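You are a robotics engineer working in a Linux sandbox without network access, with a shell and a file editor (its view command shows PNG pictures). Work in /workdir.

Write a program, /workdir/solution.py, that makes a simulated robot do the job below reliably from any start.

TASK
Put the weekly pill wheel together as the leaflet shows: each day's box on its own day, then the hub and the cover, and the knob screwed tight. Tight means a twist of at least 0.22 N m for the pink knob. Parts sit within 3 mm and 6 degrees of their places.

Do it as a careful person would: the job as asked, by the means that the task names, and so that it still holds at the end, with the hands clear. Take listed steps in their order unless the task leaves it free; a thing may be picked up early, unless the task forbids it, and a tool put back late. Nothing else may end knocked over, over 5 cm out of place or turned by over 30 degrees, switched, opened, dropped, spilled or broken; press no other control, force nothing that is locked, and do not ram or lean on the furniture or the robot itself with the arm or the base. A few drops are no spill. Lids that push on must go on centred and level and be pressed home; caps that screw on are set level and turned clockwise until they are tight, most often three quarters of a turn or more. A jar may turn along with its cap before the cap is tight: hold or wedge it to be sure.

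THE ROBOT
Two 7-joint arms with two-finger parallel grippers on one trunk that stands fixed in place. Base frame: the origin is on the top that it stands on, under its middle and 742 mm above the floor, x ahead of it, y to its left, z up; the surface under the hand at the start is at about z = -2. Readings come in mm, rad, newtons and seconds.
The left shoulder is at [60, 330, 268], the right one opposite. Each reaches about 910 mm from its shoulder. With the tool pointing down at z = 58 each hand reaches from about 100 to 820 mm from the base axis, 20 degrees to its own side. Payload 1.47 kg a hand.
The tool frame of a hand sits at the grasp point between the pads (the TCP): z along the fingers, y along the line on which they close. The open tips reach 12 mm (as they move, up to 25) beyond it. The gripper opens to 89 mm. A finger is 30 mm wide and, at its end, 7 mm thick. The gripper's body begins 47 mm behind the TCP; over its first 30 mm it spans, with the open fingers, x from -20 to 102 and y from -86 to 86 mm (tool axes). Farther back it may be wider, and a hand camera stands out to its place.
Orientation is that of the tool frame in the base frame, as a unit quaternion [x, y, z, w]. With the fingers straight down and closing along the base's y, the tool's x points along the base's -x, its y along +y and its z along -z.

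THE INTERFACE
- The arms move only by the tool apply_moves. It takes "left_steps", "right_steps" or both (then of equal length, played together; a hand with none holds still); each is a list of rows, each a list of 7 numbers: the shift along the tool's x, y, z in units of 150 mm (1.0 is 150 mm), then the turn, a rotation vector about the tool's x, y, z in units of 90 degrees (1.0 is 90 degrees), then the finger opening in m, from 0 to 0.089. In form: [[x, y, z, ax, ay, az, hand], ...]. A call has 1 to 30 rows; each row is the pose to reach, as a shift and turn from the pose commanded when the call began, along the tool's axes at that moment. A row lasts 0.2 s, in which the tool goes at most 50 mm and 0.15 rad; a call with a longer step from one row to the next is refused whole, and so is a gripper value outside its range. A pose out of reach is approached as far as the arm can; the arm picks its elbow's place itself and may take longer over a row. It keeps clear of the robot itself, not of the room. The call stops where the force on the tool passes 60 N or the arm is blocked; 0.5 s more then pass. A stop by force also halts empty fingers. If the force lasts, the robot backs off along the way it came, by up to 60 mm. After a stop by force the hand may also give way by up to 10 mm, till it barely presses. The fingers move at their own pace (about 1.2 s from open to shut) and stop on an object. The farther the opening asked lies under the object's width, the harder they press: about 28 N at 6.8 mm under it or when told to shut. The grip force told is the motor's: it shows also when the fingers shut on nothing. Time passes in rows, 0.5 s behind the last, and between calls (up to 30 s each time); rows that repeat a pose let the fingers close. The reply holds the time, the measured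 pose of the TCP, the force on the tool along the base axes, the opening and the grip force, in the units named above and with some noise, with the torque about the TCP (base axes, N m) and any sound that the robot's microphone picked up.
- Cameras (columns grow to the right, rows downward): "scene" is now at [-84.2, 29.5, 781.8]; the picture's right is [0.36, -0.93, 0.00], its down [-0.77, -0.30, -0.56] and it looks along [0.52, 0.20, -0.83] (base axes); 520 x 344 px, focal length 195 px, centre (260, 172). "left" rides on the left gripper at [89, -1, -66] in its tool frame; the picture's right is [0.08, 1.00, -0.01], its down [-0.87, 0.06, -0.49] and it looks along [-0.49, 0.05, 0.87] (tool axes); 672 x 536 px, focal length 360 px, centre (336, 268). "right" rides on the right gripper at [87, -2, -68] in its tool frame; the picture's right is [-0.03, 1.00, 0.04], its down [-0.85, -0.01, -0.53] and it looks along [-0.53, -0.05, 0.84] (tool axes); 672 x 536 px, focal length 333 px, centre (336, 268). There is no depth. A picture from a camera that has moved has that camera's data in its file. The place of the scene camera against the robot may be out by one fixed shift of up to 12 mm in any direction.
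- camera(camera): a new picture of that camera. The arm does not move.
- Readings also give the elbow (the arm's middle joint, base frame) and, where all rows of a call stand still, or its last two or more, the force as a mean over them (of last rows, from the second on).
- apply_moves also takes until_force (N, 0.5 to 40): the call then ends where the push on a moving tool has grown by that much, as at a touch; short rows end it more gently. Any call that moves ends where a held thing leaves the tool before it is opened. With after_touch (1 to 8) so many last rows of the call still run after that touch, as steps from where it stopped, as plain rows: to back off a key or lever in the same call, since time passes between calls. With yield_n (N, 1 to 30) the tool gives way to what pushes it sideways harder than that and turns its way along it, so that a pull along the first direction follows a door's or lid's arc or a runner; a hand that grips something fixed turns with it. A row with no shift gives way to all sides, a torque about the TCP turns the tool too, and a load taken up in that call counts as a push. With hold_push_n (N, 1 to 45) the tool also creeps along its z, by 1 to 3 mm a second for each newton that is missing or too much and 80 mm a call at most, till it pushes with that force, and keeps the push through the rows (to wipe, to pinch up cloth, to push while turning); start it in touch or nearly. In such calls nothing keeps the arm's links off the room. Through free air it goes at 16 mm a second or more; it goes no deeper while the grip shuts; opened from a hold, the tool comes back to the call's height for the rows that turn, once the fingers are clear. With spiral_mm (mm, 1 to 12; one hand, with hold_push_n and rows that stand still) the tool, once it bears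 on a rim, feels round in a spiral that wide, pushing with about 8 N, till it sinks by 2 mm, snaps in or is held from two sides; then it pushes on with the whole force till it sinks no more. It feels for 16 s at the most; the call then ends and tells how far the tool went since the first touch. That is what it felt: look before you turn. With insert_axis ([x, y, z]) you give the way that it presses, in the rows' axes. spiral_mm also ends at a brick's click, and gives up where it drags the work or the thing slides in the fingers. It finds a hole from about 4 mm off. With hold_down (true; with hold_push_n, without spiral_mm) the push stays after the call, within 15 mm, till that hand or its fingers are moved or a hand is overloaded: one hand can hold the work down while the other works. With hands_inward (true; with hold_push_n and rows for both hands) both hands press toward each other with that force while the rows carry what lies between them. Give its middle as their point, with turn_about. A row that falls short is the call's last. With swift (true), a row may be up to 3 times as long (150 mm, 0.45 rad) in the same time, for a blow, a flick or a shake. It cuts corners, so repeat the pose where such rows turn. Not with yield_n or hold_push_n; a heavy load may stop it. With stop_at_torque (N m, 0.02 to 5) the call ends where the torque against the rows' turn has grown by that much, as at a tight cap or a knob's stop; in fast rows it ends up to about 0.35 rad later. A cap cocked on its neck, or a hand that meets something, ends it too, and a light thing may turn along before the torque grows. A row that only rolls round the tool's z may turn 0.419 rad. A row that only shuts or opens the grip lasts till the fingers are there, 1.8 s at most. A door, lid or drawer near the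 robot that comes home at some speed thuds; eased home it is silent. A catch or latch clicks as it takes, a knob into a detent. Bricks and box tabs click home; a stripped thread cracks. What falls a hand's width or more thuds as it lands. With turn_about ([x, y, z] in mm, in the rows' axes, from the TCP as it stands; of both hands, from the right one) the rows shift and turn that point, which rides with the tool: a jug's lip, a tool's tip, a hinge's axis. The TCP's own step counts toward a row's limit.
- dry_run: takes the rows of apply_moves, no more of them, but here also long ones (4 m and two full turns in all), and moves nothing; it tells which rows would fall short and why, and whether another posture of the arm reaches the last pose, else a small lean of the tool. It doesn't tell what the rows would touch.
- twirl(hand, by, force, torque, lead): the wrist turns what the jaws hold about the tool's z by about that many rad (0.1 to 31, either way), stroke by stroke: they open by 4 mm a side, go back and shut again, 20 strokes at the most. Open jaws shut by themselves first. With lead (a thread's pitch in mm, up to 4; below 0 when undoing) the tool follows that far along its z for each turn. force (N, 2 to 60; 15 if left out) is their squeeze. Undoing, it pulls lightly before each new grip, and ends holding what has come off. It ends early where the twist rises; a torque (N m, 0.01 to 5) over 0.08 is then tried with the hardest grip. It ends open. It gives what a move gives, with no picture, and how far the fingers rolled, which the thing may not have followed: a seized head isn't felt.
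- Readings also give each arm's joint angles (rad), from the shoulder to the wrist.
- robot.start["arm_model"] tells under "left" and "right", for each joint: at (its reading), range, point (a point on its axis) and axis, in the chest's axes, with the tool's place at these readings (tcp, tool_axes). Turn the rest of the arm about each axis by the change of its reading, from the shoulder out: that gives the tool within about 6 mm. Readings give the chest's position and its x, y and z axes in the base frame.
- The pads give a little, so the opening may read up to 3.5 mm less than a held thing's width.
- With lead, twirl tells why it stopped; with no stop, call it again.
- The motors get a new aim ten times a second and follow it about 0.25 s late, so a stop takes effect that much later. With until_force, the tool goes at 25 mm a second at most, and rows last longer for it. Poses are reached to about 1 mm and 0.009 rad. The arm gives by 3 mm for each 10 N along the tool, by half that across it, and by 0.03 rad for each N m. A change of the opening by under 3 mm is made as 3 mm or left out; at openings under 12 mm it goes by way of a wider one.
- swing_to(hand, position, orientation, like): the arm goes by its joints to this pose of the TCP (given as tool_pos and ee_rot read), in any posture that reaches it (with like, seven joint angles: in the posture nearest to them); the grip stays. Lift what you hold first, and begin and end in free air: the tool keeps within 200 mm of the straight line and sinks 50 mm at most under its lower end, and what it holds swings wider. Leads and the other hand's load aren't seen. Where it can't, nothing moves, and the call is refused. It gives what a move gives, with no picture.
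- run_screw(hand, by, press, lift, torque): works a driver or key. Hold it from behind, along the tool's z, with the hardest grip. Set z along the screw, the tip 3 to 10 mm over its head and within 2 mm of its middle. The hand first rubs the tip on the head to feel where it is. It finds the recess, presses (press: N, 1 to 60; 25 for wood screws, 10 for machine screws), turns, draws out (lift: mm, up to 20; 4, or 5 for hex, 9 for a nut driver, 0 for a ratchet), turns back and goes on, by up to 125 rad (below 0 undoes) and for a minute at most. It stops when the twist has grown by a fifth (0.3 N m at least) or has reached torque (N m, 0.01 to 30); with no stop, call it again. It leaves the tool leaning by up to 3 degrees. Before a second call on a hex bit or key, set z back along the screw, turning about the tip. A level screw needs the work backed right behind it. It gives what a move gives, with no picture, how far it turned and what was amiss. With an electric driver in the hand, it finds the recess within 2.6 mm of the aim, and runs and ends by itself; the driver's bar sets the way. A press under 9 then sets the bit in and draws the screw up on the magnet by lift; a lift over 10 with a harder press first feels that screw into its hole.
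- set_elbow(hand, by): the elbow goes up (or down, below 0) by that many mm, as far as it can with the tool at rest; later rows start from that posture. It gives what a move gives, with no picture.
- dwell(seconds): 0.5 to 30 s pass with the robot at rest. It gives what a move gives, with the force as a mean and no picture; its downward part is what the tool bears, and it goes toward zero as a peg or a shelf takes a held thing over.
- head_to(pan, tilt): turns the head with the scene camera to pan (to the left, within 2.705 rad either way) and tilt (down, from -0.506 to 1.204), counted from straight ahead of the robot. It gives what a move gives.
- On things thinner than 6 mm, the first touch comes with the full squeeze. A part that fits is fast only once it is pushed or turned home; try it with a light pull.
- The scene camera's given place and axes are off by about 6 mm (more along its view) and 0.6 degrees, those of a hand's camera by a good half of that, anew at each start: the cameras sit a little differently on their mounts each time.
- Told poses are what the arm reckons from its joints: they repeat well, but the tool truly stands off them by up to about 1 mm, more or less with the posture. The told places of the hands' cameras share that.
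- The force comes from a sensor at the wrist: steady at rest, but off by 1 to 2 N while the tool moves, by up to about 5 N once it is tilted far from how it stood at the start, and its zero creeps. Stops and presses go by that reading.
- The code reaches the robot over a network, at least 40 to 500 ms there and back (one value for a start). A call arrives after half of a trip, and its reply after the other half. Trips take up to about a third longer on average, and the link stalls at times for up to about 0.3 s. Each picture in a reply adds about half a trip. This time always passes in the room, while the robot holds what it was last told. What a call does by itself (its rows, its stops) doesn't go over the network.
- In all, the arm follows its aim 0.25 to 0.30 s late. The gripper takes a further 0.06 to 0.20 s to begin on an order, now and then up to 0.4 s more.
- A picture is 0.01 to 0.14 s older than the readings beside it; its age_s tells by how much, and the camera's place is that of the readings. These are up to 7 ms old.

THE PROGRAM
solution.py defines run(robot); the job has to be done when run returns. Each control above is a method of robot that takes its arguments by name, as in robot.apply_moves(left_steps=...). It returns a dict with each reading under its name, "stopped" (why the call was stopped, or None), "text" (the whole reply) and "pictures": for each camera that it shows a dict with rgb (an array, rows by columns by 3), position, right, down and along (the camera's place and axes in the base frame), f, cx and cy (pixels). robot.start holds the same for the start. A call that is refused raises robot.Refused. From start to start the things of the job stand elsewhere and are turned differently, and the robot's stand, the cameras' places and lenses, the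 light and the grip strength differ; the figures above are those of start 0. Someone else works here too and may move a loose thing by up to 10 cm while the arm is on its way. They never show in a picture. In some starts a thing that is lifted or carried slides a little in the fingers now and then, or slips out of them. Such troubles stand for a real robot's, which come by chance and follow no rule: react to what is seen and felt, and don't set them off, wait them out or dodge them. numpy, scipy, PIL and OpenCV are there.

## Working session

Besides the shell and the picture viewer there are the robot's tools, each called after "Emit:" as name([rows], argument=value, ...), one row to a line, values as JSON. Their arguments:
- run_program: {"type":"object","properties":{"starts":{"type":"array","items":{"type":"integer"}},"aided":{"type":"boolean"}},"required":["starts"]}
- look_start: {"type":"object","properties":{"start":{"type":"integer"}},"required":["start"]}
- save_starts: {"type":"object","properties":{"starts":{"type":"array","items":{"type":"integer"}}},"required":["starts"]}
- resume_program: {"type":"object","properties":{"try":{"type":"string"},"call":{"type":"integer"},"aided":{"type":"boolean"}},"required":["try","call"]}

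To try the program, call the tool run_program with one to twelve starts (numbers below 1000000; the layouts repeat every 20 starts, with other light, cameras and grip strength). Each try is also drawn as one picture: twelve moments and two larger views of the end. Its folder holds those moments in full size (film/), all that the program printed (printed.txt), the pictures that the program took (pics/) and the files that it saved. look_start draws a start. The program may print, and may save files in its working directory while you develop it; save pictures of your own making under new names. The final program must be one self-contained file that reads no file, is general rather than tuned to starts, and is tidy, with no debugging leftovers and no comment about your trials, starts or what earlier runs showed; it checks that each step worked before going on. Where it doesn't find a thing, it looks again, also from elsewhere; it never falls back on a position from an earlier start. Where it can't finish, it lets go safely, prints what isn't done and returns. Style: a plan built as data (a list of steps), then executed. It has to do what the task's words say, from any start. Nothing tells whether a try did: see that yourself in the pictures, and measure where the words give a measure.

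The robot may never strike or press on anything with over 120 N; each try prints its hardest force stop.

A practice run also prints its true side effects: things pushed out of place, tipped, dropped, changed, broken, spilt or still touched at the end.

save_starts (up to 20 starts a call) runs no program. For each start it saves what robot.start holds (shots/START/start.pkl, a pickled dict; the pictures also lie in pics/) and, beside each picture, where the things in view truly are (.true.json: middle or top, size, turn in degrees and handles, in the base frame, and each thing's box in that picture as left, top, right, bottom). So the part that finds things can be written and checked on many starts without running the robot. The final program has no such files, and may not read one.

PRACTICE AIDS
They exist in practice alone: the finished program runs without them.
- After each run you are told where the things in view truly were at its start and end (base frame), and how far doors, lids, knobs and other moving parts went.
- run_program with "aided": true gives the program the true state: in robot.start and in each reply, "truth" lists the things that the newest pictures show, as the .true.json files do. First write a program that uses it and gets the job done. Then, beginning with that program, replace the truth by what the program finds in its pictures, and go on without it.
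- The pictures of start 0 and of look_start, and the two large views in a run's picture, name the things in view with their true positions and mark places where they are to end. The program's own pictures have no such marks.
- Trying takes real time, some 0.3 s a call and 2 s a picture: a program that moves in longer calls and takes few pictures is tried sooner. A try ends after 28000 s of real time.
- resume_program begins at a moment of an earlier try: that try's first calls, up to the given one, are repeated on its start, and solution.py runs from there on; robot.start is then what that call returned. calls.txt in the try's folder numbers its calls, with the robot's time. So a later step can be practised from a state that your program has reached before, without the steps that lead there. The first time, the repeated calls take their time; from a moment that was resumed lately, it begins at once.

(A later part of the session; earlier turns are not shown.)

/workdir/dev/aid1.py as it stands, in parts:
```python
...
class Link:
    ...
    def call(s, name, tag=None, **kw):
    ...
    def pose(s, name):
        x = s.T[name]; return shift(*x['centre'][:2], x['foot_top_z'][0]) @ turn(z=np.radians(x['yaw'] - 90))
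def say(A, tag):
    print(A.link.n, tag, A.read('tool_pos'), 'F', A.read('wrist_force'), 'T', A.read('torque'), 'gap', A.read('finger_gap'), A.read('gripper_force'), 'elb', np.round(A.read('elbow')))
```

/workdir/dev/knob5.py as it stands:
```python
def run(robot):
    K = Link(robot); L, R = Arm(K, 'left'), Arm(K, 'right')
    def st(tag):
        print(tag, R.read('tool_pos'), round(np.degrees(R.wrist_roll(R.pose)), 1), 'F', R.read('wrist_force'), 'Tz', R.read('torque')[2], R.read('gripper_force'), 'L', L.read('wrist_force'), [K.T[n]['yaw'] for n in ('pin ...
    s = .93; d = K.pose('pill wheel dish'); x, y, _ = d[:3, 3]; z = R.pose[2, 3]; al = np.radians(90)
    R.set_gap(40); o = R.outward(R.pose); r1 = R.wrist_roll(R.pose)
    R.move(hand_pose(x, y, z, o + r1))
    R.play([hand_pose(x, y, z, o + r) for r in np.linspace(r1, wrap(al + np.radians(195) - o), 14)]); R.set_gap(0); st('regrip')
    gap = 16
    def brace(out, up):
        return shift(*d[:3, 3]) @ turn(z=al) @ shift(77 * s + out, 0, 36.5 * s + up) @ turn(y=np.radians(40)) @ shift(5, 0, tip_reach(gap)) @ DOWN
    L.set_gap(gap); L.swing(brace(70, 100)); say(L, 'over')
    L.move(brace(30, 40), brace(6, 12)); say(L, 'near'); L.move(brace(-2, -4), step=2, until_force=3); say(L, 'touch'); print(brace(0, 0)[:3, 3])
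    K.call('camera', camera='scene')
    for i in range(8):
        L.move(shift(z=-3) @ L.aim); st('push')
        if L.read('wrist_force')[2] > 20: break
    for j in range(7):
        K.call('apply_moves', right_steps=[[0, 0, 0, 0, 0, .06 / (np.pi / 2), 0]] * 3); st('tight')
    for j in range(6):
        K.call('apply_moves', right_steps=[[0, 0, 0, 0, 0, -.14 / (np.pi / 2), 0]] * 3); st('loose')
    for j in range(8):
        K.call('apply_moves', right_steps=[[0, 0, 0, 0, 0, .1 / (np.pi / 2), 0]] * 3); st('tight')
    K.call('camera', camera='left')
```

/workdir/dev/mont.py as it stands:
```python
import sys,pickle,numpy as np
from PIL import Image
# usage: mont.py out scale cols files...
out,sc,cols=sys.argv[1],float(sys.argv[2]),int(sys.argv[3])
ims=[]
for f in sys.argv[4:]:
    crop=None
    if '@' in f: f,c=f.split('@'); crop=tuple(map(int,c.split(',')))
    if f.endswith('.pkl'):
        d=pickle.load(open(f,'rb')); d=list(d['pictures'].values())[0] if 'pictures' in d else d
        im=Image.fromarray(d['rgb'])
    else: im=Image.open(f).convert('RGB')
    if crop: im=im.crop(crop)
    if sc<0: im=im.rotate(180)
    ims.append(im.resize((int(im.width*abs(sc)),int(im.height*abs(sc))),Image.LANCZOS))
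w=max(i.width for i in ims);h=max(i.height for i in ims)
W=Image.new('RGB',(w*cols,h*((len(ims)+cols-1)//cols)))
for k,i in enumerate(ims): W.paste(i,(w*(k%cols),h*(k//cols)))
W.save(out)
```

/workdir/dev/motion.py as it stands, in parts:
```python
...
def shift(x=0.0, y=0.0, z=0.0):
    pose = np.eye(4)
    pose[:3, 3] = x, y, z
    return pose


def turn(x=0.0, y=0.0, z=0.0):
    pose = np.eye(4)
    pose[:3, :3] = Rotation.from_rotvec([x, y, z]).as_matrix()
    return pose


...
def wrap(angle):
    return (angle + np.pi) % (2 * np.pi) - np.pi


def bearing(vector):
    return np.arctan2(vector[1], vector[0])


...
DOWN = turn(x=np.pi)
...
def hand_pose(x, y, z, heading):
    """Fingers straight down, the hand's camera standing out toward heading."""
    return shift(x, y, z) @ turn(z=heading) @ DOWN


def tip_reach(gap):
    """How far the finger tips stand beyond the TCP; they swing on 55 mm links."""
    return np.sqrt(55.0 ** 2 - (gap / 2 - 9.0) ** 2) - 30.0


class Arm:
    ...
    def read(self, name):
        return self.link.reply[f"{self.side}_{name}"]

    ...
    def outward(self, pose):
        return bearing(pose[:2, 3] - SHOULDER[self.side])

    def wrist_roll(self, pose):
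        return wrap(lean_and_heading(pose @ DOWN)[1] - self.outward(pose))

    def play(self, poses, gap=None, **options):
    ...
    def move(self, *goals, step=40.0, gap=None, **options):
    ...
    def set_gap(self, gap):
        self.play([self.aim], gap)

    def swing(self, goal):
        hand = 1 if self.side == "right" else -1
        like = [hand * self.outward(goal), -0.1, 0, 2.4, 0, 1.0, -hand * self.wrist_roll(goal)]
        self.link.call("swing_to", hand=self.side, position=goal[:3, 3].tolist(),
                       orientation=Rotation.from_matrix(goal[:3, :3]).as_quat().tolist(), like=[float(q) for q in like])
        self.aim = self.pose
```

```bash
cd /workdir; cat runs/024_start36/printed.txt | cut -c1-220 | head -16
```

```text
regrip [305.1, 68.7, 68.2] -133.2 F [-0.6, 0.7, 0.3] Tz -0.02 28.0 L [1.0, 0.2, -0.2] [54.0, 69.0, -118.0] [305.0, 69.0]
6 over [304.8, 229.9, 141.8] F [0.2, 0.4, -0.2] T [-0.04, 0.05, -0.01] gap 15.5 0.1 elb [-68. 426. 519.]
7 near [305.9, 167.3, 54.5] F [0.3, 0.4, -0.4] T [-0.07, 0.03, 0.0] gap 15.5 0.1 elb [ 75. 408. 555.]
8 touch [305.8, 160.6, 40.5] F [0.4, 0.8, -0.3] T [-0.09, 0.05, 0.0] gap 15.5 0.1 elb [ 95. 378. 560.]
[305.         160.50406845  41.87520841]
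push [305.2, 68.5, 68.3] -133.3 F [-0.3, -0.1, 0.8] Tz -0.02 27.7 L [-0.9, 2.6, 7.2] [54.0, 69.0, -119.0] [305.0, 69.0]
push [305.3, 68.6, 68.5] -133.2 F [-0.2, -0.3, 1.4] Tz -0.02 27.6 L [-2.4, 4.5, 16.4] [54.0, 69.0, -119.0] [305.0, 69.0]
push [305.5, 68.6, 68.9] -133.4 F [0.8, 0.1, 1.8] Tz -0.07 27.8 L [-3.6, 6.8, 25.5] [54.0, 69.0, -119.0] [305.0, 68.0]
tight [304.0, 67.9, 68.9] -136.6 F [-1.0, -2.2, 3.9] Tz 0.06 28.2 L [-2.4, 3.6, 21.4] [51.0, 67.0, -121.0] [304.0, 68.0]
tight [304.1, 68.0, 69.0] -139.9 F [-0.7, -2.5, 3.9] Tz 0.06 28.2 L [-1.9, 3.6, 21.0] [48.0, 67.0, -121.0] [304.0, 68.0]
tight [304.0, 67.9, 69.0] -143.4 F [-1.1, -0.9, 2.9] Tz 0.07 27.7 L [-1.6, 3.4, 20.8] [44.0, 66.0, -122.0] [304.0, 68.0]
tight [303.8, 68.0, 69.1] -146.6 F [-0.9, -1.2, 2.7] Tz 0.07 27.6 L [-1.2, 3.1, 20.7] [41.0, 66.0, -122.0] [304.0, 68.0]
tight [303.7, 68.0, 69.2] -150.3 F [-1.4, -1.0, 3.2] Tz 0.07 28.1 L [-1.0, 3.0, 20.2] [37.0, 66.0, -122.0] [304.0, 68.0]
tight [303.9, 68.4, 69.7] -153.6 F [-2.6, -2.3, 4.8] Tz 0.08 27.8 L [-0.6, 3.0, 19.7] [34.0, 65.0, -123.0] [303.0, 68.0]
tight [303.6, 68.0, 69.4] -157.0 F [-1.6, -1.4, 2.9] Tz 0.09 27.8 L [-0.6, 2.7, 19.6] [31.0, 65.0, -123.0] [303.0, 68.0]
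loose [304.8, 68.3, 69.3] -149.3 F [-0.8, -0.8, 2.9] Tz -0.07 28.0 L [-0.8, 3.6, 19.4] [38.0, 66.0, -122.0] [304.0, 68.0]
```

```bash
cd /workdir; python3 - <<'E'
s=open('dev/knob5.py').read()
i=s.index("    for j in range(7):")
s=s[:i]+'''    for k in range(4):
        for j in range(6):
            K.call('apply_moves', right_steps=[[0, 0, 0, 0, 0, a / (np.pi / 2), 0] for a in (.1, .2, .25, .25, .25)]); st('tight')
        R.aim = R.pose; R.set_gap(40); R.move(hand_pose(x, y, z, al + np.radians(240))); R.set_gap(0)
'''
s=s.replace("np.radians(195)","np.radians(240)").replace("K.call('camera', camera='scene')","pass")
open('dev/knob6.py','w').write(s)
E
cat dev/motion.py dev/aid1.py dev/knob6.py > solution.py
```

```text
(no output)
```

Emit:
resume_program(try="020_start36", call=241, aided=true)

```text
start 36: the program ran to its end; ended at 489 s after 47 calls; force stops 0; side effects: pw cover is still touched; pw knob is still touched; picture: runs/025_start36/film.png
truly, at the start (base frame, mm): pill wheel dish middle [303.0, 67.0, 20.0], turned -134.0 degrees; red day box middle [464.0, 233.0, 8.0], turned -147.0 degrees; orange day box middle [291.0, 219.0, 8.0], turned 87.0 degrees; yellow day box middle [360.0, 342.0, 8.0], turned 122.0 degrees; green day box middle [309.0, 308.0, 8.0], turned -106.0 degrees; teal day box middle [434.0, 350.0, 8.0], turned 84.0 degrees; blue day box middle [360.0, 237.0, 8.0], turned -176.0 degrees; purple day box middle [357.0, 410.0, 8.0], turned -105.0 degrees; gray hub middle [294.0, -309.0, 9.0], turned 124.0 degrees; clear cover middle [337.0, -180.0, 6.0], turned 4.0 degrees; pink knob middle [389.0, -323.0, 5.0], turned 134.0 degrees; pill wheel leaflet middle [623.0, 59.0, 124.0], turned -87.0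 degrees; cover tray middle [341.0, -209.0, -3.0], turned -86.0 degrees; day box tray middle [370.0, 328.0, -3.0], turned -89.0 degrees; blue pajama top middle [324.0, 601.0, 21.0], its own corners (two of the hem, then the upper outer ends) [[348.0, 612.0, 4.0], [325.0, 620.0, -7.0], [258.0, 685.0, -7.0], [357.0, 503.0, 7.0]], the middle of its top edge [274.0, 580.0, -7.0], 22% lying open
truly, at the end (base frame, mm): pill wheel dish middle [308.0, 66.0, 20.0], turned -44.0 degrees; red day box middle [274.0, 31.0, 9.0], turned -44.0 degrees; orange day box middle [260.0, 69.0, 9.0], turned -96.0 degrees; yellow day box middle [281.0, 106.0, 9.0], turned -147.0 degrees; green day box middle [322.0, 109.0, 9.0], turned 161.0 degrees; teal day box middle [351.0, 82.0, 9.0], turned 110.0 degrees; blue day box middle [348.0, 41.0, 9.0], turned 59.0 degrees; purple day box middle [313.0, 18.0, 9.0], turned 7.0 degrees; gray hub middle [307.0, 66.0, 9.0], turned -100.0 degrees; clear cover middle [308.0, 66.0, 26.0], turned 129.0 degrees; pink knob middle [308.0, 66.0, 46.0], turned 108.0 degrees; day box tray middle [370.0, 328.0, -3.0], turned -89.0 degrees; cover tray middle [341.0, -206.0, -3.0], turned -86.0 degrees; pill wheel leaflet middle [623.0, 59.0, 124.0], turned -87.0 degrees; blue pajama top middle [324.0, 601.0, 21.0], its own corners (two of the hem, then the upper outer ends) [[348.0, 612.0, 4.0], [325.0, 620.0, -7.0], [258.0, 685.0, -7.0], [357.0, 503.0, 7.0]], the middle of its top edge [274.0, 580.0, -7.0], 22% lying open
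.7] -173.6 F [-7.0, -2.6, 5.7] Tz 0.25 28.1 L [5.0, 4.6, 14.4] [-30.0, 58.0, -130.0] [301.0, 69.0]
tight [307.5, 65.9, 67.7] -102.7 F [-4.0, -6.6, 5.7] Tz 0.21 28.0 L [2.7, 6.1, 12.9] [-40.0, 61.0, -127.0] [303.0, 68.0]
tight [307.0, 65.5, 67.6] -117.0 F [-5.2, -7.3, 5.9] Tz 0.23 27.4 L [3.0, 6.8, 13.1] [-55.0, 61.0, -127.0] [304.0, 69.0]
tight [306.1, 65.2, 67.6] -131.4 F [-6.8, -7.7, 6.9] Tz 0.29 27.6 L [3.6, 7.3, 13.1] [-69.0, 61.0, -127.0] [304.0, 69.0]
tight [305.6, 65.4, 67.3] -145.7 F [-7.0, -7.1, 4.9] Tz 0.26 27.9 L [4.2, 7.7, 12.8] [-83.0, 61.0, -127.0] [305.0, 69.0]
tight [305.1, 65.5, 67.2] -160.0 F [-7.9, -7.1, 5.5] Tz 0.31 27.9 L [4.9, 7.8, 12.5] [-97.0, 61.0, -127.0] [306.0, 69.0]
tight [304.7, 66.2, 67.1] -174.3 F [-7.8, -5.5, 4.5] Tz 0.29 28.3 L [5.4, 7.6, 12.2] [-108.0, 62.0, -126.0] [306.0, 69.0]
tight [307.0, 69.9, 68.5] -103.1 F [-3.8, -5.9, 5.1] Tz 0.24 28.2 L [3.0, 6.0, 10.8] [-116.0, 65.0, -122.0] [309.0, 66.0]
tight [306.4, 70.9, 68.6] -117.2 F [-4.9, -3.3, 3.2] Tz 0.27 27.7 L [4.2, 6.1, 9.7] [-130.0, 63.0, -125.0] [308.0, 67.0]
tight [306.8, 71.3, 68.5] -131.4 F [-4.9, -4.2, 3.0] Tz 0.3 27.7 L [4.2, 6.1, 9.1] [-144.0, 62.0, -125.0] [308.0, 67.0]
   # 33 apply_moves stopped in row 3 (left hand): the held thing left the tool; the commanded pose is now the measured o {'stopped in row 3 (left hand)': 'the held thing left the tool; the commanded pose is now the measured one'}
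tight [303.1, 71.5, 68.2] -144.9 F [-1.2, -1.4, 0.4] Tz 0.1 28.1 L [2.8, 2.6, 1.8] [-156.0, 52.0, -136.0] [303.0, 68.0]
tight [301.8, 71.4, 67.0] -158.8 F [-3.1, -0.3, 0.2] Tz 0.23 28.6 L [3.0, 2.1, 1.9] [-169.0, 38.0, -150.0] [301.0, 68.0]
tight [302.3, 70.7, 66.1] -173.6 F [-2.4, -1.6, 0.0] Tz 0.13 27.6 L [2.1, 2.1, 1.9] [175.0, 23.0, -165.0] [301.0, 68.0]
tight [304.8, 69.0, 69.5] -102.4 F [-2.7, -1.9, 1.1] Tz 0.2 27.7 L [2.6, 2.4, 1.5] [174.0, 22.0, -166.0] [308.0, 66.0]
tight [306.0, 68.7, 68.9] -116.9 F [-1.4, -1.1, -0.2] Tz 0.09 28.2 L [1.4, 1.7, 1.3] [160.0, 8.0, -180.0] [308.0, 65.0]
tight [304.9, 69.2, 68.8] -131.2 F [-2.7, -1.1, 0.0] Tz 0.15 27.3 L [2.2, 1.8, 1.9] [146.0, -6.0, 167.0] [306.0, 65.0]
tight [305.5, 69.5, 68.9] -145.7 F [-1.2, -1.3, -1.6] Tz 0.08 27.9 L [1.3, 2.1, 1.6] [132.0, -20.0, 152.0] [306.0, 65.0]
tight [306.1, 70.1, 69.7] -159.8 F [-2.0, -0.8, -0.1] Tz 0.1 27.7 L [1.5, 1.3, 1.3] [118.0, -34.0, 138.0] [305.0, 65.0]
tight [306.3, 69.4, 69.3] -174.3 F [-1.3, -1.0, -0.5] Tz 0.09 27.8 L [1.5, 1.6, 1.2] [104.0, -49.0, 124.0] [304.0, 65.0]
```

```bash
cd /workdir; cat runs/025_start36/printed.txt | cut -c1-220 | head -14; python3 dev/mont.py /tmp/a.png 1.3 2 runs/024_start36/pics/*scene.png runs/024_start36/pics/*left.png
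```

```text
regrip [305.2, 68.5, 68.5] -88.2 F [-0.4, 0.6, 0.3] Tz -0.01 28.1 L [1.0, 0.2, -0.2] [54.0, 69.0, -119.0] [305.0, 69.0]
6 over [305.0, 229.8, 141.9] F [0.2, 0.4, -0.2] T [-0.04, 0.05, -0.01] gap 15.5 0.1 elb [-68. 426. 519.]
7 near [305.4, 167.5, 53.9] F [0.2, 0.4, -0.4] T [-0.07, 0.02, 0.01] gap 15.5 0.1 elb [ 76. 408. 555.]
8 touch [305.3, 160.7, 40.8] F [0.3, 0.6, 0.0] T [-0.13, 0.0, 0.02] gap 15.5 0.4 elb [ 95. 379. 560.]
[305.         160.50406845  41.87520841]
push [305.4, 68.9, 68.5] -88.2 F [-0.6, -0.1, 0.4] Tz -0.01 27.7 L [-1.1, 2.4, 5.6] [54.0, 69.0, -119.0] [305.0, 69.0]
push [305.5, 68.9, 68.7] -88.2 F [-0.5, -0.3, 0.9] Tz -0.01 27.8 L [-2.3, 4.2, 15.5] [54.0, 69.0, -119.0] [305.0, 69.0]
push [305.5, 68.3, 68.9] -88.3 F [0.4, -1.0, 1.2] Tz -0.1 27.8 L [-3.5, 6.8, 23.8] [54.0, 68.0, -119.0] [305.0, 68.0]
tight [303.9, 68.0, 69.2] -102.3 F [-0.7, -1.9, 2.0] Tz 0.1 28.1 L [-1.2, 5.2, 21.5] [40.0, 66.0, -122.0] [303.0, 68.0]
tight [303.9, 68.3, 69.4] -116.3 F [-2.6, -4.2, 4.6] Tz 0.19 28.3 L [-0.4, 5.1, 20.8] [26.0, 66.0, -122.0] [303.0, 68.0]
tight [301.2, 69.1, 69.6] -130.9 F [-6.3, -3.5, 4.9] Tz 0.18 28.3 L [4.6, 4.5, 14.6] [13.0, 57.0, -131.0] [300.0, 69.0]
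tight [301.3, 69.1, 69.6] -145.4 F [-6.0, -2.9, 4.9] Tz 0.18 27.6 L [4.7, 4.9, 14.3] [-2.0, 58.0, -130.0] [301.0, 69.0]
tight [301.5, 69.4, 69.9] -159.4 F [-6.7, -3.0, 5.8] Tz 0.2 27.8 L [4.9, 4.9, 14.5] [-16.0, 58.0, -130.0] [301.0, 69.0]
tight [301.5, 69.3, 69.7] -173.6 F [-7.0, -2.6, 5.7] Tz 0.25 28.1 L [5.0, 4.6, 14.4] [-30.0, 58.0, -130.0] [301.0, 69.0]
```

```bash
cd /workdir; cat > dev/knob7.py <<'E'
def run(robot):
    K = Link(robot); L, R = Arm(K, 'left'), Arm(K, 'right')
    s = .93; d = K.pose('pill wheel dish'); x, y, _ = d[:3, 3]; z = R.pose[2, 3]; al = np.radians(90)
    R.set_gap(36); gap = 16; L.set_gap(gap)
    for lean, phi in ((45, 0), (35, 0), (60, -90)):
        def brace(r, up):
            return shift(*d[:3, 3]) @ turn(z=al) @ shift(r, 0, 36.5 * s + up) @ turn(y=np.radians(lean)) @ shift(-15, 0, tip_reach(gap)) @ turn(z=np.radians(phi)) @ DOWN
        try: L.swing(brace(170, 100))
        except robot.Refused as e: print(e); continue
        for h in (180, 225, 270, 300):
            R.move(hand_pose(x, y, z, al + np.radians(h)))
            L.move(brace(140, 8)); L.move(brace(36, 5), step=8, until_force=4)
            e = (L.pose - brace(0, 5))[:3, 3].round(1)
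            print('lean', lean, phi, 'knob heading', h, 'reached', e, (K.reply['stopped'] or '')[:50], R.read('tool_pos'))
            if h == 180: K.call('camera', camera='scene')
            L.aim = L.pose; L.move(brace(170, 20))
        L.move(brace(170, 100))
E
cat dev/motion.py dev/aid1.py dev/knob7.py > solution.py
```

```text
(no output)
```

Emit:
resume_program(try="020_start36", call=241, aided=true)

```text
start 36: the program ran to its end; ended at 540 s after 60 calls; force stops 0; side effects: none; picture: runs/026_start36/film.png
truly, at the start (base frame, mm): pill wheel dish middle [303.0, 67.0, 20.0], turned -134.0 degrees; red day box middle [464.0, 233.0, 8.0], turned -147.0 degrees; orange day box middle [291.0, 219.0, 8.0], turned 87.0 degrees; yellow day box middle [360.0, 342.0, 8.0], turned 122.0 degrees; green day box middle [309.0, 308.0, 8.0], turned -106.0 degrees; teal day box middle [434.0, 350.0, 8.0], turned 84.0 degrees; blue day box middle [360.0, 237.0, 8.0], turned -176.0 degrees; purple day box middle [357.0, 410.0, 8.0], turned -105.0 degrees; gray hub middle [294.0, -309.0, 9.0], turned 124.0 degrees; clear cover middle [337.0, -180.0, 6.0], turned 4.0 degrees; pink knob middle [389.0, -323.0, 5.0], turned 134.0 degrees; pill wheel leaflet middle [623.0, 59.0, 124.0], turned -87.0 degrees; cover tray middle [341.0, -209.0, -3.0], turned -86.0 degrees; day box tray middle [370.0, 328.0, -3.0], turned -89.0 degrees; blue pajama top middle [324.0, 601.0, 21.0], its own corners (two of the hem, then the upper outer ends) [[348.0, 612.0, 4.0], [325.0, 620.0, -7.0], [258.0, 685.0, -7.0], [357.0, 503.0, 7.0]], the middle of its top edge [274.0, 580.0, -7.0], 22% lying open
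truly, at the end (base frame, mm): pill wheel dish middle [310.0, 65.0, 20.0], turned 68.0 degrees; red day box middle [354.0, 48.0, 9.0], turned 68.0 degrees; orange day box middle [324.0, 20.0, 9.0], turned 17.0 degrees; yellow day box middle [283.0, 26.0, 9.0], turned -35.0 degrees; green day box middle [263.0, 62.0, 9.0], turned -86.0 degrees; teal day box middle [277.0, 100.0, 9.0], turned -137.0 degrees; blue day box middle [316.0, 113.0, 9.0], turned 172.0 degrees; purple day box middle [351.0, 90.0, 9.0], turned 120.0 degrees; gray hub middle [310.0, 65.0, 9.0], turned 13.0 degrees; clear cover middle [309.0, 66.0, 27.0], turned -119.0 degrees; pink knob middle [310.0, 65.0, 47.0], turned 54.0 degrees; day box tray middle [370.0, 328.0, -3.0], turned -89.0 degrees; cover tray middle [341.0, -206.0, -3.0], turned -86.0 degrees; pill wheel leaflet middle [623.0, 59.0, 124.0], turned -87.0 degrees; blue pajama top middle [324.0, 601.0, 21.0], its own corners (two of the hem, then the upper outer ends) [[348.0, 612.0, 4.0], [325.0, 620.0, -7.0], [258.0, 685.0, -7.0], [357.0, 503.0, 7.0]], the middle of its top edge [274.0, 580.0, -7.0], 22% lying open
lean 45 0 knob heading 180 reached [ 0.8 35.5  0.9]  [305.0, 69.0, 68.0]
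lean 45 0 knob heading 225 reached [ 0.7 44.6 -0.8] stopped in row 14 (left hand): the force on the to [305.0, 67.5, 66.7]
lean 45 0 knob heading 270 reached [-0.6 43.  -0. ] stopped in row 13 (left hand): the force on the to [305.2, 65.8, 65.9]
lean 45 0 knob heading 300 reached [ 0.  47.4 -0.2] stopped in row 14 (left hand): the force on the to [305.8, 64.4, 65.4]
lean 35 0 knob heading 180 reached [-0.6 47.6 -0.4] stopped in row 14 (left hand): the force on the to [305.2, 65.1, 66.3]
lean 35 0 knob heading 225 reached [ 0.3 44.9 -0.3] stopped in row 14 (left hand): the force on the to [305.0, 63.4, 65.6]
lean 35 0 knob heading 270 reached [ 0. 49.  1.] stopped in row 13 (left hand): the force on the to [304.5, 65.0, 66.5]
lean 35 0 knob heading 300 reached [-0.2 47.4 -0.2] stopped in row 14 (left hand): the force on the to [304.4, 64.1, 66.0]
lean 60 -90 knob heading 180 reached [ 0.5 35.9 -0.1]  [305.2, 67.0, 67.3]
lean 60 -90 knob heading 225 reached [-0.3 36.9  0.1]  [305.3, 65.5, 66.3]
lean 60 -90 knob heading 270 reached [ 0.4 44.3 -0. ] stopped in row 13 (left hand): the force on the to [305.2, 65.8, 67.0]
lean 60 -90 knob heading 300 reached [ 0.1 38.   0.2]  [305.0, 63.7, 65.5]
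```

```bash
cd /workdir; cat > dev/knob8.py <<'E'
def run(robot):
    K = Link(robot); L, R = Arm(K, 'left'), Arm(K, 'right')
    def st(tag):
        Y = [K.T[n]['yaw'] for n in ('pink knob', 'pill wheel dish', 'clear cover')]
        print(tag, R.read('tool_pos'), 'F', R.read('wrist_force'), 'Tz', R.read('torque')[2], 'L', L.read('wrist_force'), 'rel', (Y[1] - Y[0]) % 360, Y[1:], K.T['pill wheel dish']['centre'][:2])
    s = .93; d = K.pose('pill wheel dish'); x, y, _ = d[:3, 3]; z = R.pose[2, 3]; al = np.radians(90)
    R.set_gap(44); R.move(hand_pose(x, y, z, al + np.radians(230)))
    gap = 16
    def brace(r, up):
        return shift(*d[:3, 3]) @ turn(z=al) @ shift(r, 0, 36.5 * s + up) @ turn(y=np.radians(42)) @ shift(-15, 0, tip_reach(gap)) @ DOWN
    L.set_gap(gap); L.swing(brace(140, 100))
    L.move(brace(80, 30), brace(58, 6)); L.move(brace(58, -4), step=2, until_force=3); say(L, 'touch'); print(brace(58, 0)[:3, 3])
    for i in range(8):
        L.move(shift(z=-3) @ L.aim); st('push')
        if L.read('wrist_force')[2] > 17: break
    for k in range(3):
        x, y, _ = K.pose('pink knob')[:3, 3]
        R.aim = R.pose; R.move(hand_pose(x, y, z, al + np.radians(230))); R.set_gap(0)
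        for j in range(5):
            K.call('apply_moves', right_steps=[[0, 0, 0, 0, 0, a / (np.pi / 2), 0] for a in (.1, .2, .25, .25, .25)]); st('tight')
        R.set_gap(38)
E
cat dev/motion.py dev/aid1.py dev/knob8.py > solution.py
```

```text
(no output)
```

Emit:
resume_program(try="020_start36", call=241, aided=true)

```text
start 36: the program ran to its end; ended at 463 s after 33 calls; force stops 0; side effects: pw cover is still touched; picture: runs/027_start36/film.png
truly, at the start (base frame, mm): pill wheel dish middle [303.0, 67.0, 20.0], turned -134.0 degrees; red day box middle [464.0, 233.0, 8.0], turned -147.0 degrees; orange day box middle [291.0, 219.0, 8.0], turned 87.0 degrees; yellow day box middle [360.0, 342.0, 8.0], turned 122.0 degrees; green day box middle [309.0, 308.0, 8.0], turned -106.0 degrees; teal day box middle [434.0, 350.0, 8.0], turned 84.0 degrees; blue day box middle [360.0, 237.0, 8.0], turned -176.0 degrees; purple day box middle [357.0, 410.0, 8.0], turned -105.0 degrees; gray hub middle [294.0, -309.0, 9.0], turned 124.0 degrees; clear cover middle [337.0, -180.0, 6.0], turned 4.0 degrees; pink knob middle [389.0, -323.0, 5.0], turned 134.0 degrees; pill wheel leaflet middle [623.0, 59.0, 124.0], turned -87.0 degrees; cover tray middle [341.0, -209.0, -3.0], turned -86.0 degrees; day box tray middle [370.0, 328.0, -3.0], turned -89.0 degrees; blue pajama top middle [324.0, 601.0, 21.0], its own corners (two of the hem, then the upper outer ends) [[348.0, 612.0, 4.0], [325.0, 620.0, -7.0], [258.0, 685.0, -7.0], [357.0, 503.0, 7.0]], the middle of its top edge [274.0, 580.0, -7.0], 22% lying open
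truly, at the end (base frame, mm): pill wheel dish middle [300.0, 71.0, 20.0], turned 46.0 degrees; red day box middle [334.0, 38.0, 9.0], turned 46.0 degrees; orange day box middle [295.0, 23.0, 9.0], turned -6.0 degrees; yellow day box middle [260.0, 45.0, 9.0], turned -58.0 degrees; green day box middle [255.0, 86.0, 9.0], turned -109.0 degrees; teal day box middle [283.0, 116.0, 9.0], turned -160.0 degrees; blue day box middle [324.0, 113.0, 9.0], turned 149.0 degrees; purple day box middle [347.0, 78.0, 9.0], turned 97.0 degrees; gray hub middle [299.0, 71.0, 9.0], turned -11.0 degrees; clear cover middle [299.0, 71.0, 27.0], turned -143.0 degrees; pink knob middle [300.0, 71.0, 47.0], turned -154.0 degrees; day box tray middle [370.0, 328.0, -3.0], turned -89.0 degrees; cover tray middle [341.0, -206.0, -3.0], turned -86.0 degrees; pill wheel leaflet middle [623.0, 59.0, 124.0], turned -87.0 degrees
7 touch [304.7, 132.9, 54.0] F [0.2, 0.5, 0.3] T [-0.11, 0.06, -0.01] gap 16.4 0.1 elb [122. 478. 519.]
[305.         132.57500927  54.55382331]
push [305.3, 69.3, 67.9] F [-0.1, 0.4, 0.2] Tz 0.01 L [-0.9, 0.9, 9.0] rel 15.0 [69.0, -119.0] [307.0, 68.0]
push [305.3, 69.3, 67.9] F [-0.2, 0.6, 0.1] Tz -0.01 L [-1.9, 3.4, 19.8] rel 15.0 [69.0, -119.0] [307.0, 68.0]
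tight [307.2, 68.7, 68.2] F [0.0, 0.4, 0.0] Tz 0.1 L [-1.4, 2.9, 19.2] rel 29.0 [69.0, -119.0] [308.0, 68.0]
tight [307.6, 69.0, 68.3] F [-0.3, 0.9, 0.0] Tz 0.14 L [-1.2, 2.9, 19.3] rel 44.0 [69.0, -119.0] [308.0, 68.0]
tight [307.6, 69.0, 68.4] F [-0.3, 1.2, 0.3] Tz 0.13 L [-1.1, 2.8, 19.3] rel 57.0 [69.0, -119.0] [307.0, 68.0]
tight [307.5, 68.9, 68.4] F [-0.1, 0.7, 0.6] Tz 0.11 L [-1.0, 2.3, 19.4] rel 71.0 [68.0, -120.0] [307.0, 68.0]
tight [307.6, 69.0, 68.5] F [-0.4, 1.3, -0.2] Tz 0.21 L [-0.6, 2.5, 18.9] rel 85.0 [68.0, -120.0] [307.0, 68.0]
tight [308.0, 68.7, 67.8] F [-0.9, -0.1, 0.1] Tz 0.2 L [-0.2, 2.6, 19.3] rel 99.0 [68.0, -120.0] [308.0, 68.0]
tight [306.3, 69.0, 67.7] F [-3.6, 0.0, 1.1] Tz 0.17 L [1.6, 1.0, 14.0] rel 108.0 [63.0, -125.0] [306.0, 68.0]
tight [306.5, 69.5, 67.8] F [-2.5, 1.2, -0.4] Tz 0.18 L [0.3, 1.9, 17.6] rel 121.0 [62.0, -126.0] [306.0, 69.0]
tight [306.2, 69.8, 67.4] F [-3.5, 1.8, -0.2] Tz 0.28 L [1.9, 1.8, 15.3] rel 133.0 [60.0, -128.0] [306.0, 69.0]
tight [306.1, 69.6, 67.3] F [-2.5, 2.6, -0.3] Tz 0.3 L [2.4, 1.3, 14.6] rel 147.0 [60.0, -128.0] [306.0, 69.0]
tight [303.9, 70.9, 68.2] F [-3.2, 1.3, -0.1] Tz 0.3 L [2.4, 1.2, 14.4] rel 159.0 [59.0, -130.0] [304.0, 69.0]
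tight [303.4, 71.3, 68.1] F [-4.2, 0.6, 2.1] Tz 0.34 L [3.1, 1.1, 13.9] rel 171.0 [57.0, -132.0] [303.0, 70.0]
tight [302.2, 71.7, 67.8] F [-4.5, 3.2, 0.3] Tz 0.39 L [3.9, -0.2, 13.6] rel 181.0 [54.0, -135.0] [302.0, 70.0]
tight [302.5, 71.5, 67.7] F [-4.6, 2.2, 0.3] Tz 0.29 L [3.0, 1.4, 15.0] rel 193.0 [52.0, -137.0] [302.0, 70.0]
tight [301.1, 72.6, 67.6] F [-6.2, 4.6, 0.1] Tz 0.46 L [5.5, -1.5, 12.5] rel 200.0 [45.0, -143.0] [300.0, 71.0]
```

```bash
cd /workdir; cat runs/027_start36/printed.txt | cut -c1-220 | head -6
```

```text
7 touch [304.7, 132.9, 54.0] F [0.2, 0.5, 0.3] T [-0.11, 0.06, -0.01] gap 16.4 0.1 elb [122. 478. 519.]
[305.         132.57500927  54.55382331]
push [305.3, 69.3, 67.9] F [-0.1, 0.4, 0.2] Tz 0.01 L [-0.9, 0.9, 9.0] rel 15.0 [69.0, -119.0] [307.0, 68.0]
push [305.3, 69.3, 67.9] F [-0.2, 0.6, 0.1] Tz -0.01 L [-1.9, 3.4, 19.8] rel 15.0 [69.0, -119.0] [307.0, 68.0]
tight [307.2, 68.7, 68.2] F [0.0, 0.4, 0.0] Tz 0.1 L [-1.4, 2.9, 19.2] rel 29.0 [69.0, -119.0] [308.0, 68.0]
tight [307.6, 69.0, 68.3] F [-0.3, 0.9, 0.0] Tz 0.14 L [-1.2, 2.9, 19.3] rel 44.0 [69.0, -119.0] [308.0, 68.0]
```

```bash
cd /workdir; cat > dev/knob9.py <<'E'
def run(robot):
    K = Link(robot); L, R = Arm(K, 'left'), Arm(K, 'right')
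    def st(tag):
        Y = [K.T[n]['yaw'] for n in ('pink knob', 'pill wheel dish')]
        print(K.n, tag, R.read('tool_pos')[2], 'F', R.read('wrist_force'), 'Tz', R.read('torque')[2], 'rel', (Y[1] - Y[0]) % 360, Y[1], K.T['pink knob']['foot_top_z'][0])
    s = K.T['pill wheel dish']['size'][0] / 156
    R.move(shift(z=max(0, 330 - R.aim[2, 3])) @ R.aim); L.move(shift(z=max(0, 330 - L.aim[2, 3])) @ L.aim)
    def over(name, dz): p = K.pose(name); return hand_pose(*p[:2, 3], p[2, 3] + dz, R.outward(p))
    R.swing(over('pink knob', 130)); K.call('camera', camera='right'); R.move(over('pink knob', 60), gap=44); R.move(over('pink knob', 32), step=8); R.set_gap(0)
    R.move(over('pink knob', 130)); R.move(over('pill wheel dish', 120)); K.call('camera', camera='right')
    e = (R.pose - K.pose('pink knob'))[:2, 3]; print(e)
    R.move(shift(*e) @ over('pill wheel dish', 60 * s + 36)); R.move(shift(*e) @ over('pill wheel dish', 49 * s + 32), step=3, until_force=3); st('on')
    d = K.pose('pill wheel dish'); al = min((bearing(d[:2, 0]) + k * 2 * np.pi / 7 for k in range(7)), key=lambda a: abs(wrap(a - 1.4)))
    def brace(r, up): return shift(*d[:3, 3]) @ turn(z=al) @ shift(r, 0, 5 * s + up) @ turn(y=np.radians(35)) @ shift(-15, 0, tip_reach(16)) @ DOWN
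    x, y, z = R.pose[:3, 3]; o = R.outward(R.pose); print('seat', d[2, 3] + 49 * s)
    def at(r, dz=0): return hand_pose(x, y, z + dz, o + r)
    for j in range(9):
        r0 = R.wrist_roll(R.aim); P = [at(r, -4) for r in np.linspace(r0, -2.4, 14)]
        R.play(P[:1], 0); R.aim = P[0]; R.play(P[1:], 0); z -= (r0 + 2.4) / 2 / np.pi * 1.05; R.aim = P[-1]
        R.play([at(-2.4)]); R.set_gap(40)
        if j < 8: R.play([at(r) for r in np.linspace(-2.4, 2.4, 14)]); R.set_gap(0)
    st('coarse')
    R.move(hand_pose(x, y, z, al + np.radians(230)))
    L.set_gap(16); L.swing(brace(140, 130)); L.move(brace(60, 40), brace(52, 8)); L.move(brace(52, -4), step=2, until_force=3); L.move(shift(z=-8) @ L.aim); say(L, 'hold')
    for k in range(12):
        x, y, _ = K.pose('pink knob')[:3, 3]; z = K.pose('pink knob')[2, 3] + 31
        R.aim = R.pose; R.move(at(-1.0)); R.set_gap(0)
        for j in range(3):
            K.call('apply_moves', right_steps=[[0, 0, 0, 0, 0, a / (np.pi / 2), 0] for a in (.15, .3, .45, .52)]); st('tight')
        R.set_gap(38)
E
cat dev/motion.py dev/aid1.py dev/knob9.py > solution.py
```

```text
(no output)
```

Emit:
run_program(starts=[36,16], aided=true)

```text
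start 36: the program ran to its end; ended at 259 s after 142 calls; force stops 0; side effects: none; picture: runs/028_start36/film.png
truly, at the start (base frame, mm): pill wheel dish middle [303.0, 67.0, 20.0], turned -134.0 degrees; red day box middle [464.0, 233.0, 8.0], turned -147.0 degrees; orange day box middle [291.0, 219.0, 8.0], turned 87.0 degrees; yellow day box middle [360.0, 342.0, 8.0], turned 122.0 degrees; green day box middle [309.0, 308.0, 8.0], turned -106.0 degrees; teal day box middle [434.0, 350.0, 8.0], turned 84.0 degrees; blue day box middle [360.0, 237.0, 8.0], turned -176.0 degrees; purple day box middle [357.0, 410.0, 8.0], turned -105.0 degrees; gray hub middle [294.0, -309.0, 9.0], turned 124.0 degrees; clear cover middle [337.0, -180.0, 6.0], turned 4.0 degrees; pink knob middle [389.0, -323.0, 5.0], turned 134.0 degrees; pill wheel leaflet middle [623.0, 59.0, 124.0], turned -87.0 degrees; cover tray middle [341.0, -209.0, -3.0], turned -86.0 degrees; day box tray middle [370.0, 328.0, -3.0], turned -89.0 degrees; blue pajama top middle [324.0, 601.0, 21.0], its own corners (two of the hem, then the upper outer ends) [[348.0, 612.0, 4.0], [325.0, 620.0, -7.0], [258.0, 685.0, -7.0], [357.0, 503.0, 7.0]], the middle of its top edge [274.0, 580.0, -7.0], 22% lying open
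truly, at the end (base frame, mm): pill wheel dish middle [252.0, 150.0, 20.0], turned -88.0 degrees; red day box middle [468.0, 255.0, 8.0], turned -155.0 degrees; orange day box middle [296.0, 264.0, 8.0], turned 79.0 degrees; green day box middle [326.0, 350.0, 8.0], turned -114.0 degrees; teal day box middle [456.0, 375.0, 8.0], turned 76.0 degrees; blue day box middle [366.0, 274.0, 8.0], turned 175.0 degrees; purple day box middle [388.0, 445.0, 8.0], turned -114.0 degrees; gray hub middle [294.0, -309.0, 9.0], turned 124.0 degrees; clear cover middle [337.0, -180.0, 6.0], turned 4.0 degrees; pink knob middle [252.0, 150.0, 47.0], turned -108.0 degrees; day box tray middle [390.0, 363.0, -3.0], turned -98.0 degrees; pill wheel leaflet middle [623.0, 59.0, 124.0], turned -87.0 degrees; cover tray middle [341.0, -209.0, -3.0], turned -86.0 degrees
 37.0
86 tight 65.4 F [0.1, -3.3, 1.3] Tz -0.09 rel 295.0 152.0 37.0
87 tight 66.3 F [-9.2, -5.8, 4.3] Tz 1.06 rel 282.0 144.0 37.0
   # 88 apply_moves stopped in row 1 (left hand): the held thing left the tool; the commanded pose is now the measured o {'stopped in row 1 (left hand)': 'the held thing left the tool; the commanded pose is now the measured one'}
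91 tight 69.1 F [-8.5, 5.3, 0.2] Tz 2.05 rel 327.0 127.0 38.0
   # 92 apply_moves stopped in row 4 (left hand): the held thing left the tool; the commanded pose is now the measured o {'stopped in row 4 (left hand)': 'the held thing left the tool; the commanded pose is now the measured one'}
92 tight 73.5 F [-1.3, -1.1, 1.1] Tz -0.02 rel 334.0 137.0 39.0
   # 93 apply_moves stopped in row 1 (left hand): the held thing left the tool; the commanded pose is now the measured o {'stopped in row 1 (left hand)': 'the held thing left the tool; the commanded pose is now the measured one'}
93 tight 73.2 F [-0.4, 0.1, 0.4] Tz 0.0 rel 339.0 136.0 39.0
97 tight 68.9 F [-2.8, 1.0, 0.8] Tz 0.09 rel 4.0 131.0 39.0
98 tight 70.5 F [-3.4, 4.4, 2.2] Tz 0.36 rel 20.0 120.0 40.0
99 tight 70.6 F [-5.1, 4.4, 2.7] Tz 0.44 rel 21.0 100.0 40.0
103 tight 66.7 F [-2.7, -0.3, 2.2] Tz 0.09 rel 21.0 75.0 37.0
104 tight 66.3 F [-1.3, 1.3, 0.3] Tz 0.03 rel 20.0 45.0 37.0
105 tight 66.8 F [-3.9, 3.0, 0.8] Tz 0.26 rel 20.0 16.0 37.0
109 tight 68.2 F [-3.4, -0.8, 1.9] Tz 0.11 rel 21.0 -11.0 37.0
110 tight 68.0 F [-0.8, 0.9, 0.5] Tz 0.04 rel 20.0 -41.0 37.0
111 tight 68.3 F [-2.6, 2.3, 0.7] Tz 0.17 rel 21.0 -70.0 37.0
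115 tight 68.5 F [-8.2, 4.2, 1.7] Tz 0.54 rel 21.0 -97.0 37.0
116 tight 71.1 F [-17.5, 21.0, -0.7] Tz 2.23 rel 21.0 -118.0 39.0
117 tight 69.9 F [-0.5, 1.1, 3.4] Tz 0.05 rel 21.0 -142.0 38.0
121 tight 69.0 F [-7.1, 4.3, 0.4] Tz 0.48 rel 21.0 -170.0 37.0
122 tight 69.1 F [-0.5, 1.2, 1.5] Tz 0.03 rel 21.0 165.0 38.0
123 tight 68.8 F [-1.3, -0.1, 2.9] Tz -0.02 rel 21.0 135.0 37.0
127 tight 68.2 F [-7.5, 2.8, 1.6] Tz 0.47 rel 20.0 107.0 37.0
128 tight 71.2 F [-17.5, 20.3, -1.4] Tz 2.2 rel 21.0 85.0 39.0
129 tight 72.0 F [-2.5, 7.9, 4.2] Tz 0.49 rel 21.0 68.0 40.0
133 tight 64.4 F [-8.4, 4.2, 3.2] Tz 0.6 rel 21.0 56.0 37.0
134 tight 64.9 F [0.9, -0.3, 2.9] Tz -0.01 rel 21.0 25.0 38.0
135 tight 64.0 F [-1.1, 0.7, 3.0] Tz 0.04 rel 21.0 -4.0 37.0
139 tight 68.7 F [-7.5, 0.4, 3.1] Tz 0.16 rel 21.0 -28.0 38.0
140 tight 71.4 F [-19.5, 12.2, 2.1] Tz 1.29 rel 20.0 -55.0 40.0
141 tight 69.6 F [-2.3, -0.3, 3.9] Tz 0.03 rel 21.0 -87.0 39.0

start 16: the program ran to its end; ended at 271 s after 142 calls; force stops 0; side effects: pw dish is still touched; picture: runs/028_start16/film.png
truly, at the start (base frame, mm): pill wheel dish middle [303.0, 67.0, 20.0], turned -134.0 degrees; red day box middle [464.0, 233.0, 8.0], turned -147.0 degrees; orange day box middle [292.0, 219.0, 8.0], turned 87.0 degrees; yellow day box middle [360.0, 342.0, 8.0], turned 122.0 degrees; green day box middle [309.0, 308.0, 8.0], turned -106.0 degrees; teal day box middle [435.0, 350.0, 8.0], turned 84.0 degrees; blue day box middle [360.0, 237.0, 8.0], turned -177.0 degrees; purple day box middle [357.0, 410.0, 8.0], turned -105.0 degrees; gray hub middle [294.0, -309.0, 9.0], turned 124.0 degrees; clear cover middle [337.0, -180.0, 6.0], turned 4.0 degrees; pink knob middle [389.0, -323.0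, 5.0], turned 134.0 degrees; pill wheel leaflet middle [623.0, 58.0, 124.0], turned -87.0 degrees; cover tray middle [341.0, -209.0, -3.0], turned -86.0 degrees; day box tray middle [370.0, 328.0, -3.0], turned -89.0 degrees
truly, at the end (base frame, mm): pill wheel dish middle [265.0, 54.0, 21.0], turned -142.0 degrees; red day box middle [463.0, 233.0, 8.0], turned -147.0 degrees; orange day box middle [282.0, 220.0, 8.0], turned 86.0 degrees; yellow day box middle [360.0, 342.0, 8.0], turned 122.0 degrees; green day box middle [309.0, 308.0, 8.0], turned -106.0 degrees; teal day box middle [434.0, 350.0, 8.0], turned 84.0 degrees; blue day box middle [360.0, 237.0, 8.0], turned -177.0 degrees; purple day box middle [357.0, 410.0, 8.0], turned -105.0 degrees; gray hub middle [294.0, -309.0, 9.0], turned 124.0 degrees; clear cover middle [337.0, -180.0, 6.0], turned 4.0 degrees; pink knob middle [266.0, 54.0, 49.0], turned 36.0 degrees; day box tray middle [370.0, 328.0, -3.0], turned -89.0 degrees; cover tray middle [341.0, -209.0, -3.0], turned -86.0 degrees; pill wheel leaflet middle [623.0, 58.0, 124.0], turned -87.0 degrees
ed pose is now the measured  {'stopped in row 4 (right hand)': 'the held thing left the tool; the commanded pose is now the measured one'}
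85 tight 81.1 F [3.3, 2.4, 11.2] Tz -0.24 rel 132.0 -156.0 38.0
86 tight 80.5 F [3.3, -3.0, 12.9] Tz 0.05 rel 143.0 -156.0 38.0
87 tight 80.5 F [3.8, -3.2, 13.3] Tz 0.07 rel 145.0 -158.0 38.0
91 tight 65.7 F [-0.8, -0.6, 7.6] Tz -0.02 rel 82.0 -150.0 38.0
92 tight 66.0 F [4.9, 3.4, 4.4] Tz 0.05 rel 107.0 -151.0 38.0
93 tight 66.3 F [5.4, 1.4, 6.4] Tz 0.05 rel 133.0 -155.0 38.0
   # 96 apply_moves stopped in row 1 (right hand): the held thing left the tool; the commanded pose is now the measured  {'stopped in row 1 (right hand)': 'the held thing left the tool; the commanded pose is now the measured one'}
97 tight 69.2 F [2.9, 5.9, 3.3] Tz 0.1 rel 59.0 -147.0 38.0
98 tight 71.0 F [6.9, 9.4, 2.4] Tz 0.15 rel 84.0 -147.0 38.0
99 tight 72.6 F [6.4, 1.9, 8.1] Tz 0.02 rel 139.0 -153.0 38.0
103 tight 66.0 F [4.6, 9.5, 3.0] Tz 0.15 rel 65.0 -149.0 38.0
104 tight 67.5 F [9.9, 14.4, 2.0] Tz 0.26 rel 83.0 -148.0 38.0
105 tight 68.4 F [7.3, 3.0, 9.5] Tz -0.01 rel 156.0 -156.0 38.0
109 tight 64.3 F [6.2, 7.9, 4.1] Tz 0.11 rel 96.0 -156.0 38.0
110 tight 64.2 F [10.0, 10.0, 1.7] Tz 0.11 rel 126.0 -156.0 38.0
111 tight 65.1 F [7.4, 2.7, 6.2] Tz -0.02 rel 167.0 -160.0 38.0
115 tight 65.1 F [4.2, 7.9, 1.7] Tz 0.09 rel 81.0 -155.0 38.0
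116 tight 66.2 F [10.1, 10.0, 0.5] Tz 0.18 rel 106.0 -153.0 38.0
117 tight 67.0 F [7.1, 2.4, 5.7] Tz -0.01 rel 161.0 -163.0 38.0
121 tight 66.1 F [4.6, 8.5, 2.0] Tz 0.08 rel 79.0 -154.0 38.0
122 tight 66.7 F [10.0, 9.9, 1.2] Tz 0.16 rel 105.0 -154.0 38.0
123 tight 68.2 F [8.9, 2.2, 8.1] Tz 0.0 rel 148.0 -162.0 38.0
127 tight 64.9 F [3.9, 6.1, 3.9] Tz 0.1 rel 60.0 -158.0 38.0
128 tight 66.1 F [10.1, 9.3, 2.1] Tz 0.19 rel 86.0 -157.0 38.0
129 tight 67.1 F [10.0, 1.5, 7.7] Tz 0.01 rel 136.0 -167.0 38.0
133 tight 64.7 F [4.2, 7.3, 3.9] Tz 0.12 rel 45.0 -162.0 38.0
   # 134 apply_moves stopped in row 4 (right hand): the held thing left the tool; the commanded pose is now the measured  {'stopped in row 4 (right hand)': 'the held thing left the tool; the commanded pose is now the measured one'}
134 tight 59.2 F [0.2, -0.1, -0.1] Tz -0.01 rel 0.0 -151.0 39.0
135 tight 59.0 F [0.3, 0.0, -0.2] Tz -0.03 rel 359.0 -152.0 39.0
139 tight 69.2 F [-2.0, -1.4, -0.2] Tz 0.0 rel 122.0 -142.0 40.0
140 tight 68.6 F [-2.1, -1.6, -0.2] Tz 0.01 rel 152.0 -142.0 39.0
141 tight 69.5 F [-0.4, 0.2, -0.2] Tz -0.03 rel 182.0 -142.0 40.0
```

```bash
cd /workdir; for s in 36 16; do cat runs/028_start$s/printed.txt | cut -c1-160 | head -14; done
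```

```text
[0.6 0.4]
12 on 76.8 F [-0.1, 0.6, 0.8] Tz -0.01 rel 35.0 -134.0 45.0
seat 37.544871794871796
64 coarse 69.7 F [-0.6, 0.3, 0.2] Tz 0.0 rel 199.0 -149.0 38.0
70 hold [310.1, 120.0, 33.1] F [-6.0, 2.6, 25.5] T [-0.03, 0.37, 0.07] gap 16.8 3.0 elb [105. 312. 562.]
73 tight 69.6 F [-0.5, -0.4, 1.2] Tz 0.03 rel 217.0 -159.0 38.0
74 tight 69.0 F [-0.7, 0.4, -0.1] Tz 0.01 rel 235.0 -170.0 38.0
75 tight 69.1 F [-0.8, -0.3, 0.5] Tz 0.02 rel 267.0 -168.0 38.0
79 tight 71.2 F [-0.3, -1.0, 5.5] Tz 0.0 rel 279.0 179.0 38.0
80 tight 70.9 F [-3.4, -4.0, 7.1] Tz 0.11 rel 307.0 177.0 37.0
81 tight 70.7 F [-4.4, -3.5, 7.2] Tz 0.08 rel 340.0 -179.0 37.0
85 tight 65.0 F [9.0, -12.3, 2.5] Tz -0.44 rel 323.0 168.0 37.0
86 tight 65.4 F [0.1, -3.3, 1.3] Tz -0.09 rel 295.0 152.0 37.0
87 tight 66.3 F [-9.2, -5.8, 4.3] Tz 1.06 rel 282.0 144.0 37.0
[-0.9  0.1]
12 on 77.0 F [-0.3, 0.4, 0.4] Tz 0.0 rel 34.0 -134.0 45.0
seat 37.544871794871796
64 coarse 70.6 F [0.3, 0.1, 0.0] Tz -0.01 rel 205.0 -140.0 38.0
70 hold [310.2, 119.0, 24.2] F [-0.8, -0.6, 18.7] T [0.05, 0.03, 0.03] gap 23.1 1.9 elb [109. 295. 560.]
73 tight 73.4 F [1.0, -12.1, 11.2] Tz 0.12 rel 224.0 -148.0 38.0
74 tight 70.5 F [-4.4, -15.2, 11.0] Tz 0.15 rel 257.0 -147.0 38.0
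75 tight 70.2 F [-3.7, -13.6, 8.6] Tz 0.05 rel 290.0 -143.0 38.0
79 tight 73.6 F [7.4, 4.1, 5.7] Tz -0.2 rel 177.0 -158.0 38.0
80 tight 72.1 F [7.1, -1.0, 5.9] Tz 0.03 rel 171.0 -158.0 38.0
81 tight 72.2 F [7.9, -1.8, 6.2] Tz 0.05 rel 155.0 -158.0 38.0
   # 85 apply_moves stopped in row 4 (right hand): the held thing left the tool; the commanded pose is now the measured  {'stopped in row 4 (right hand)': 'the 
85 tight 81.1 F [3.3, 2.4, 11.2] Tz -0.24 rel 132.0 -156.0 38.0
86 tight 80.5 F [3.3, -3.0, 12.9] Tz 0.05 rel 143.0 -156.0 38.0
```

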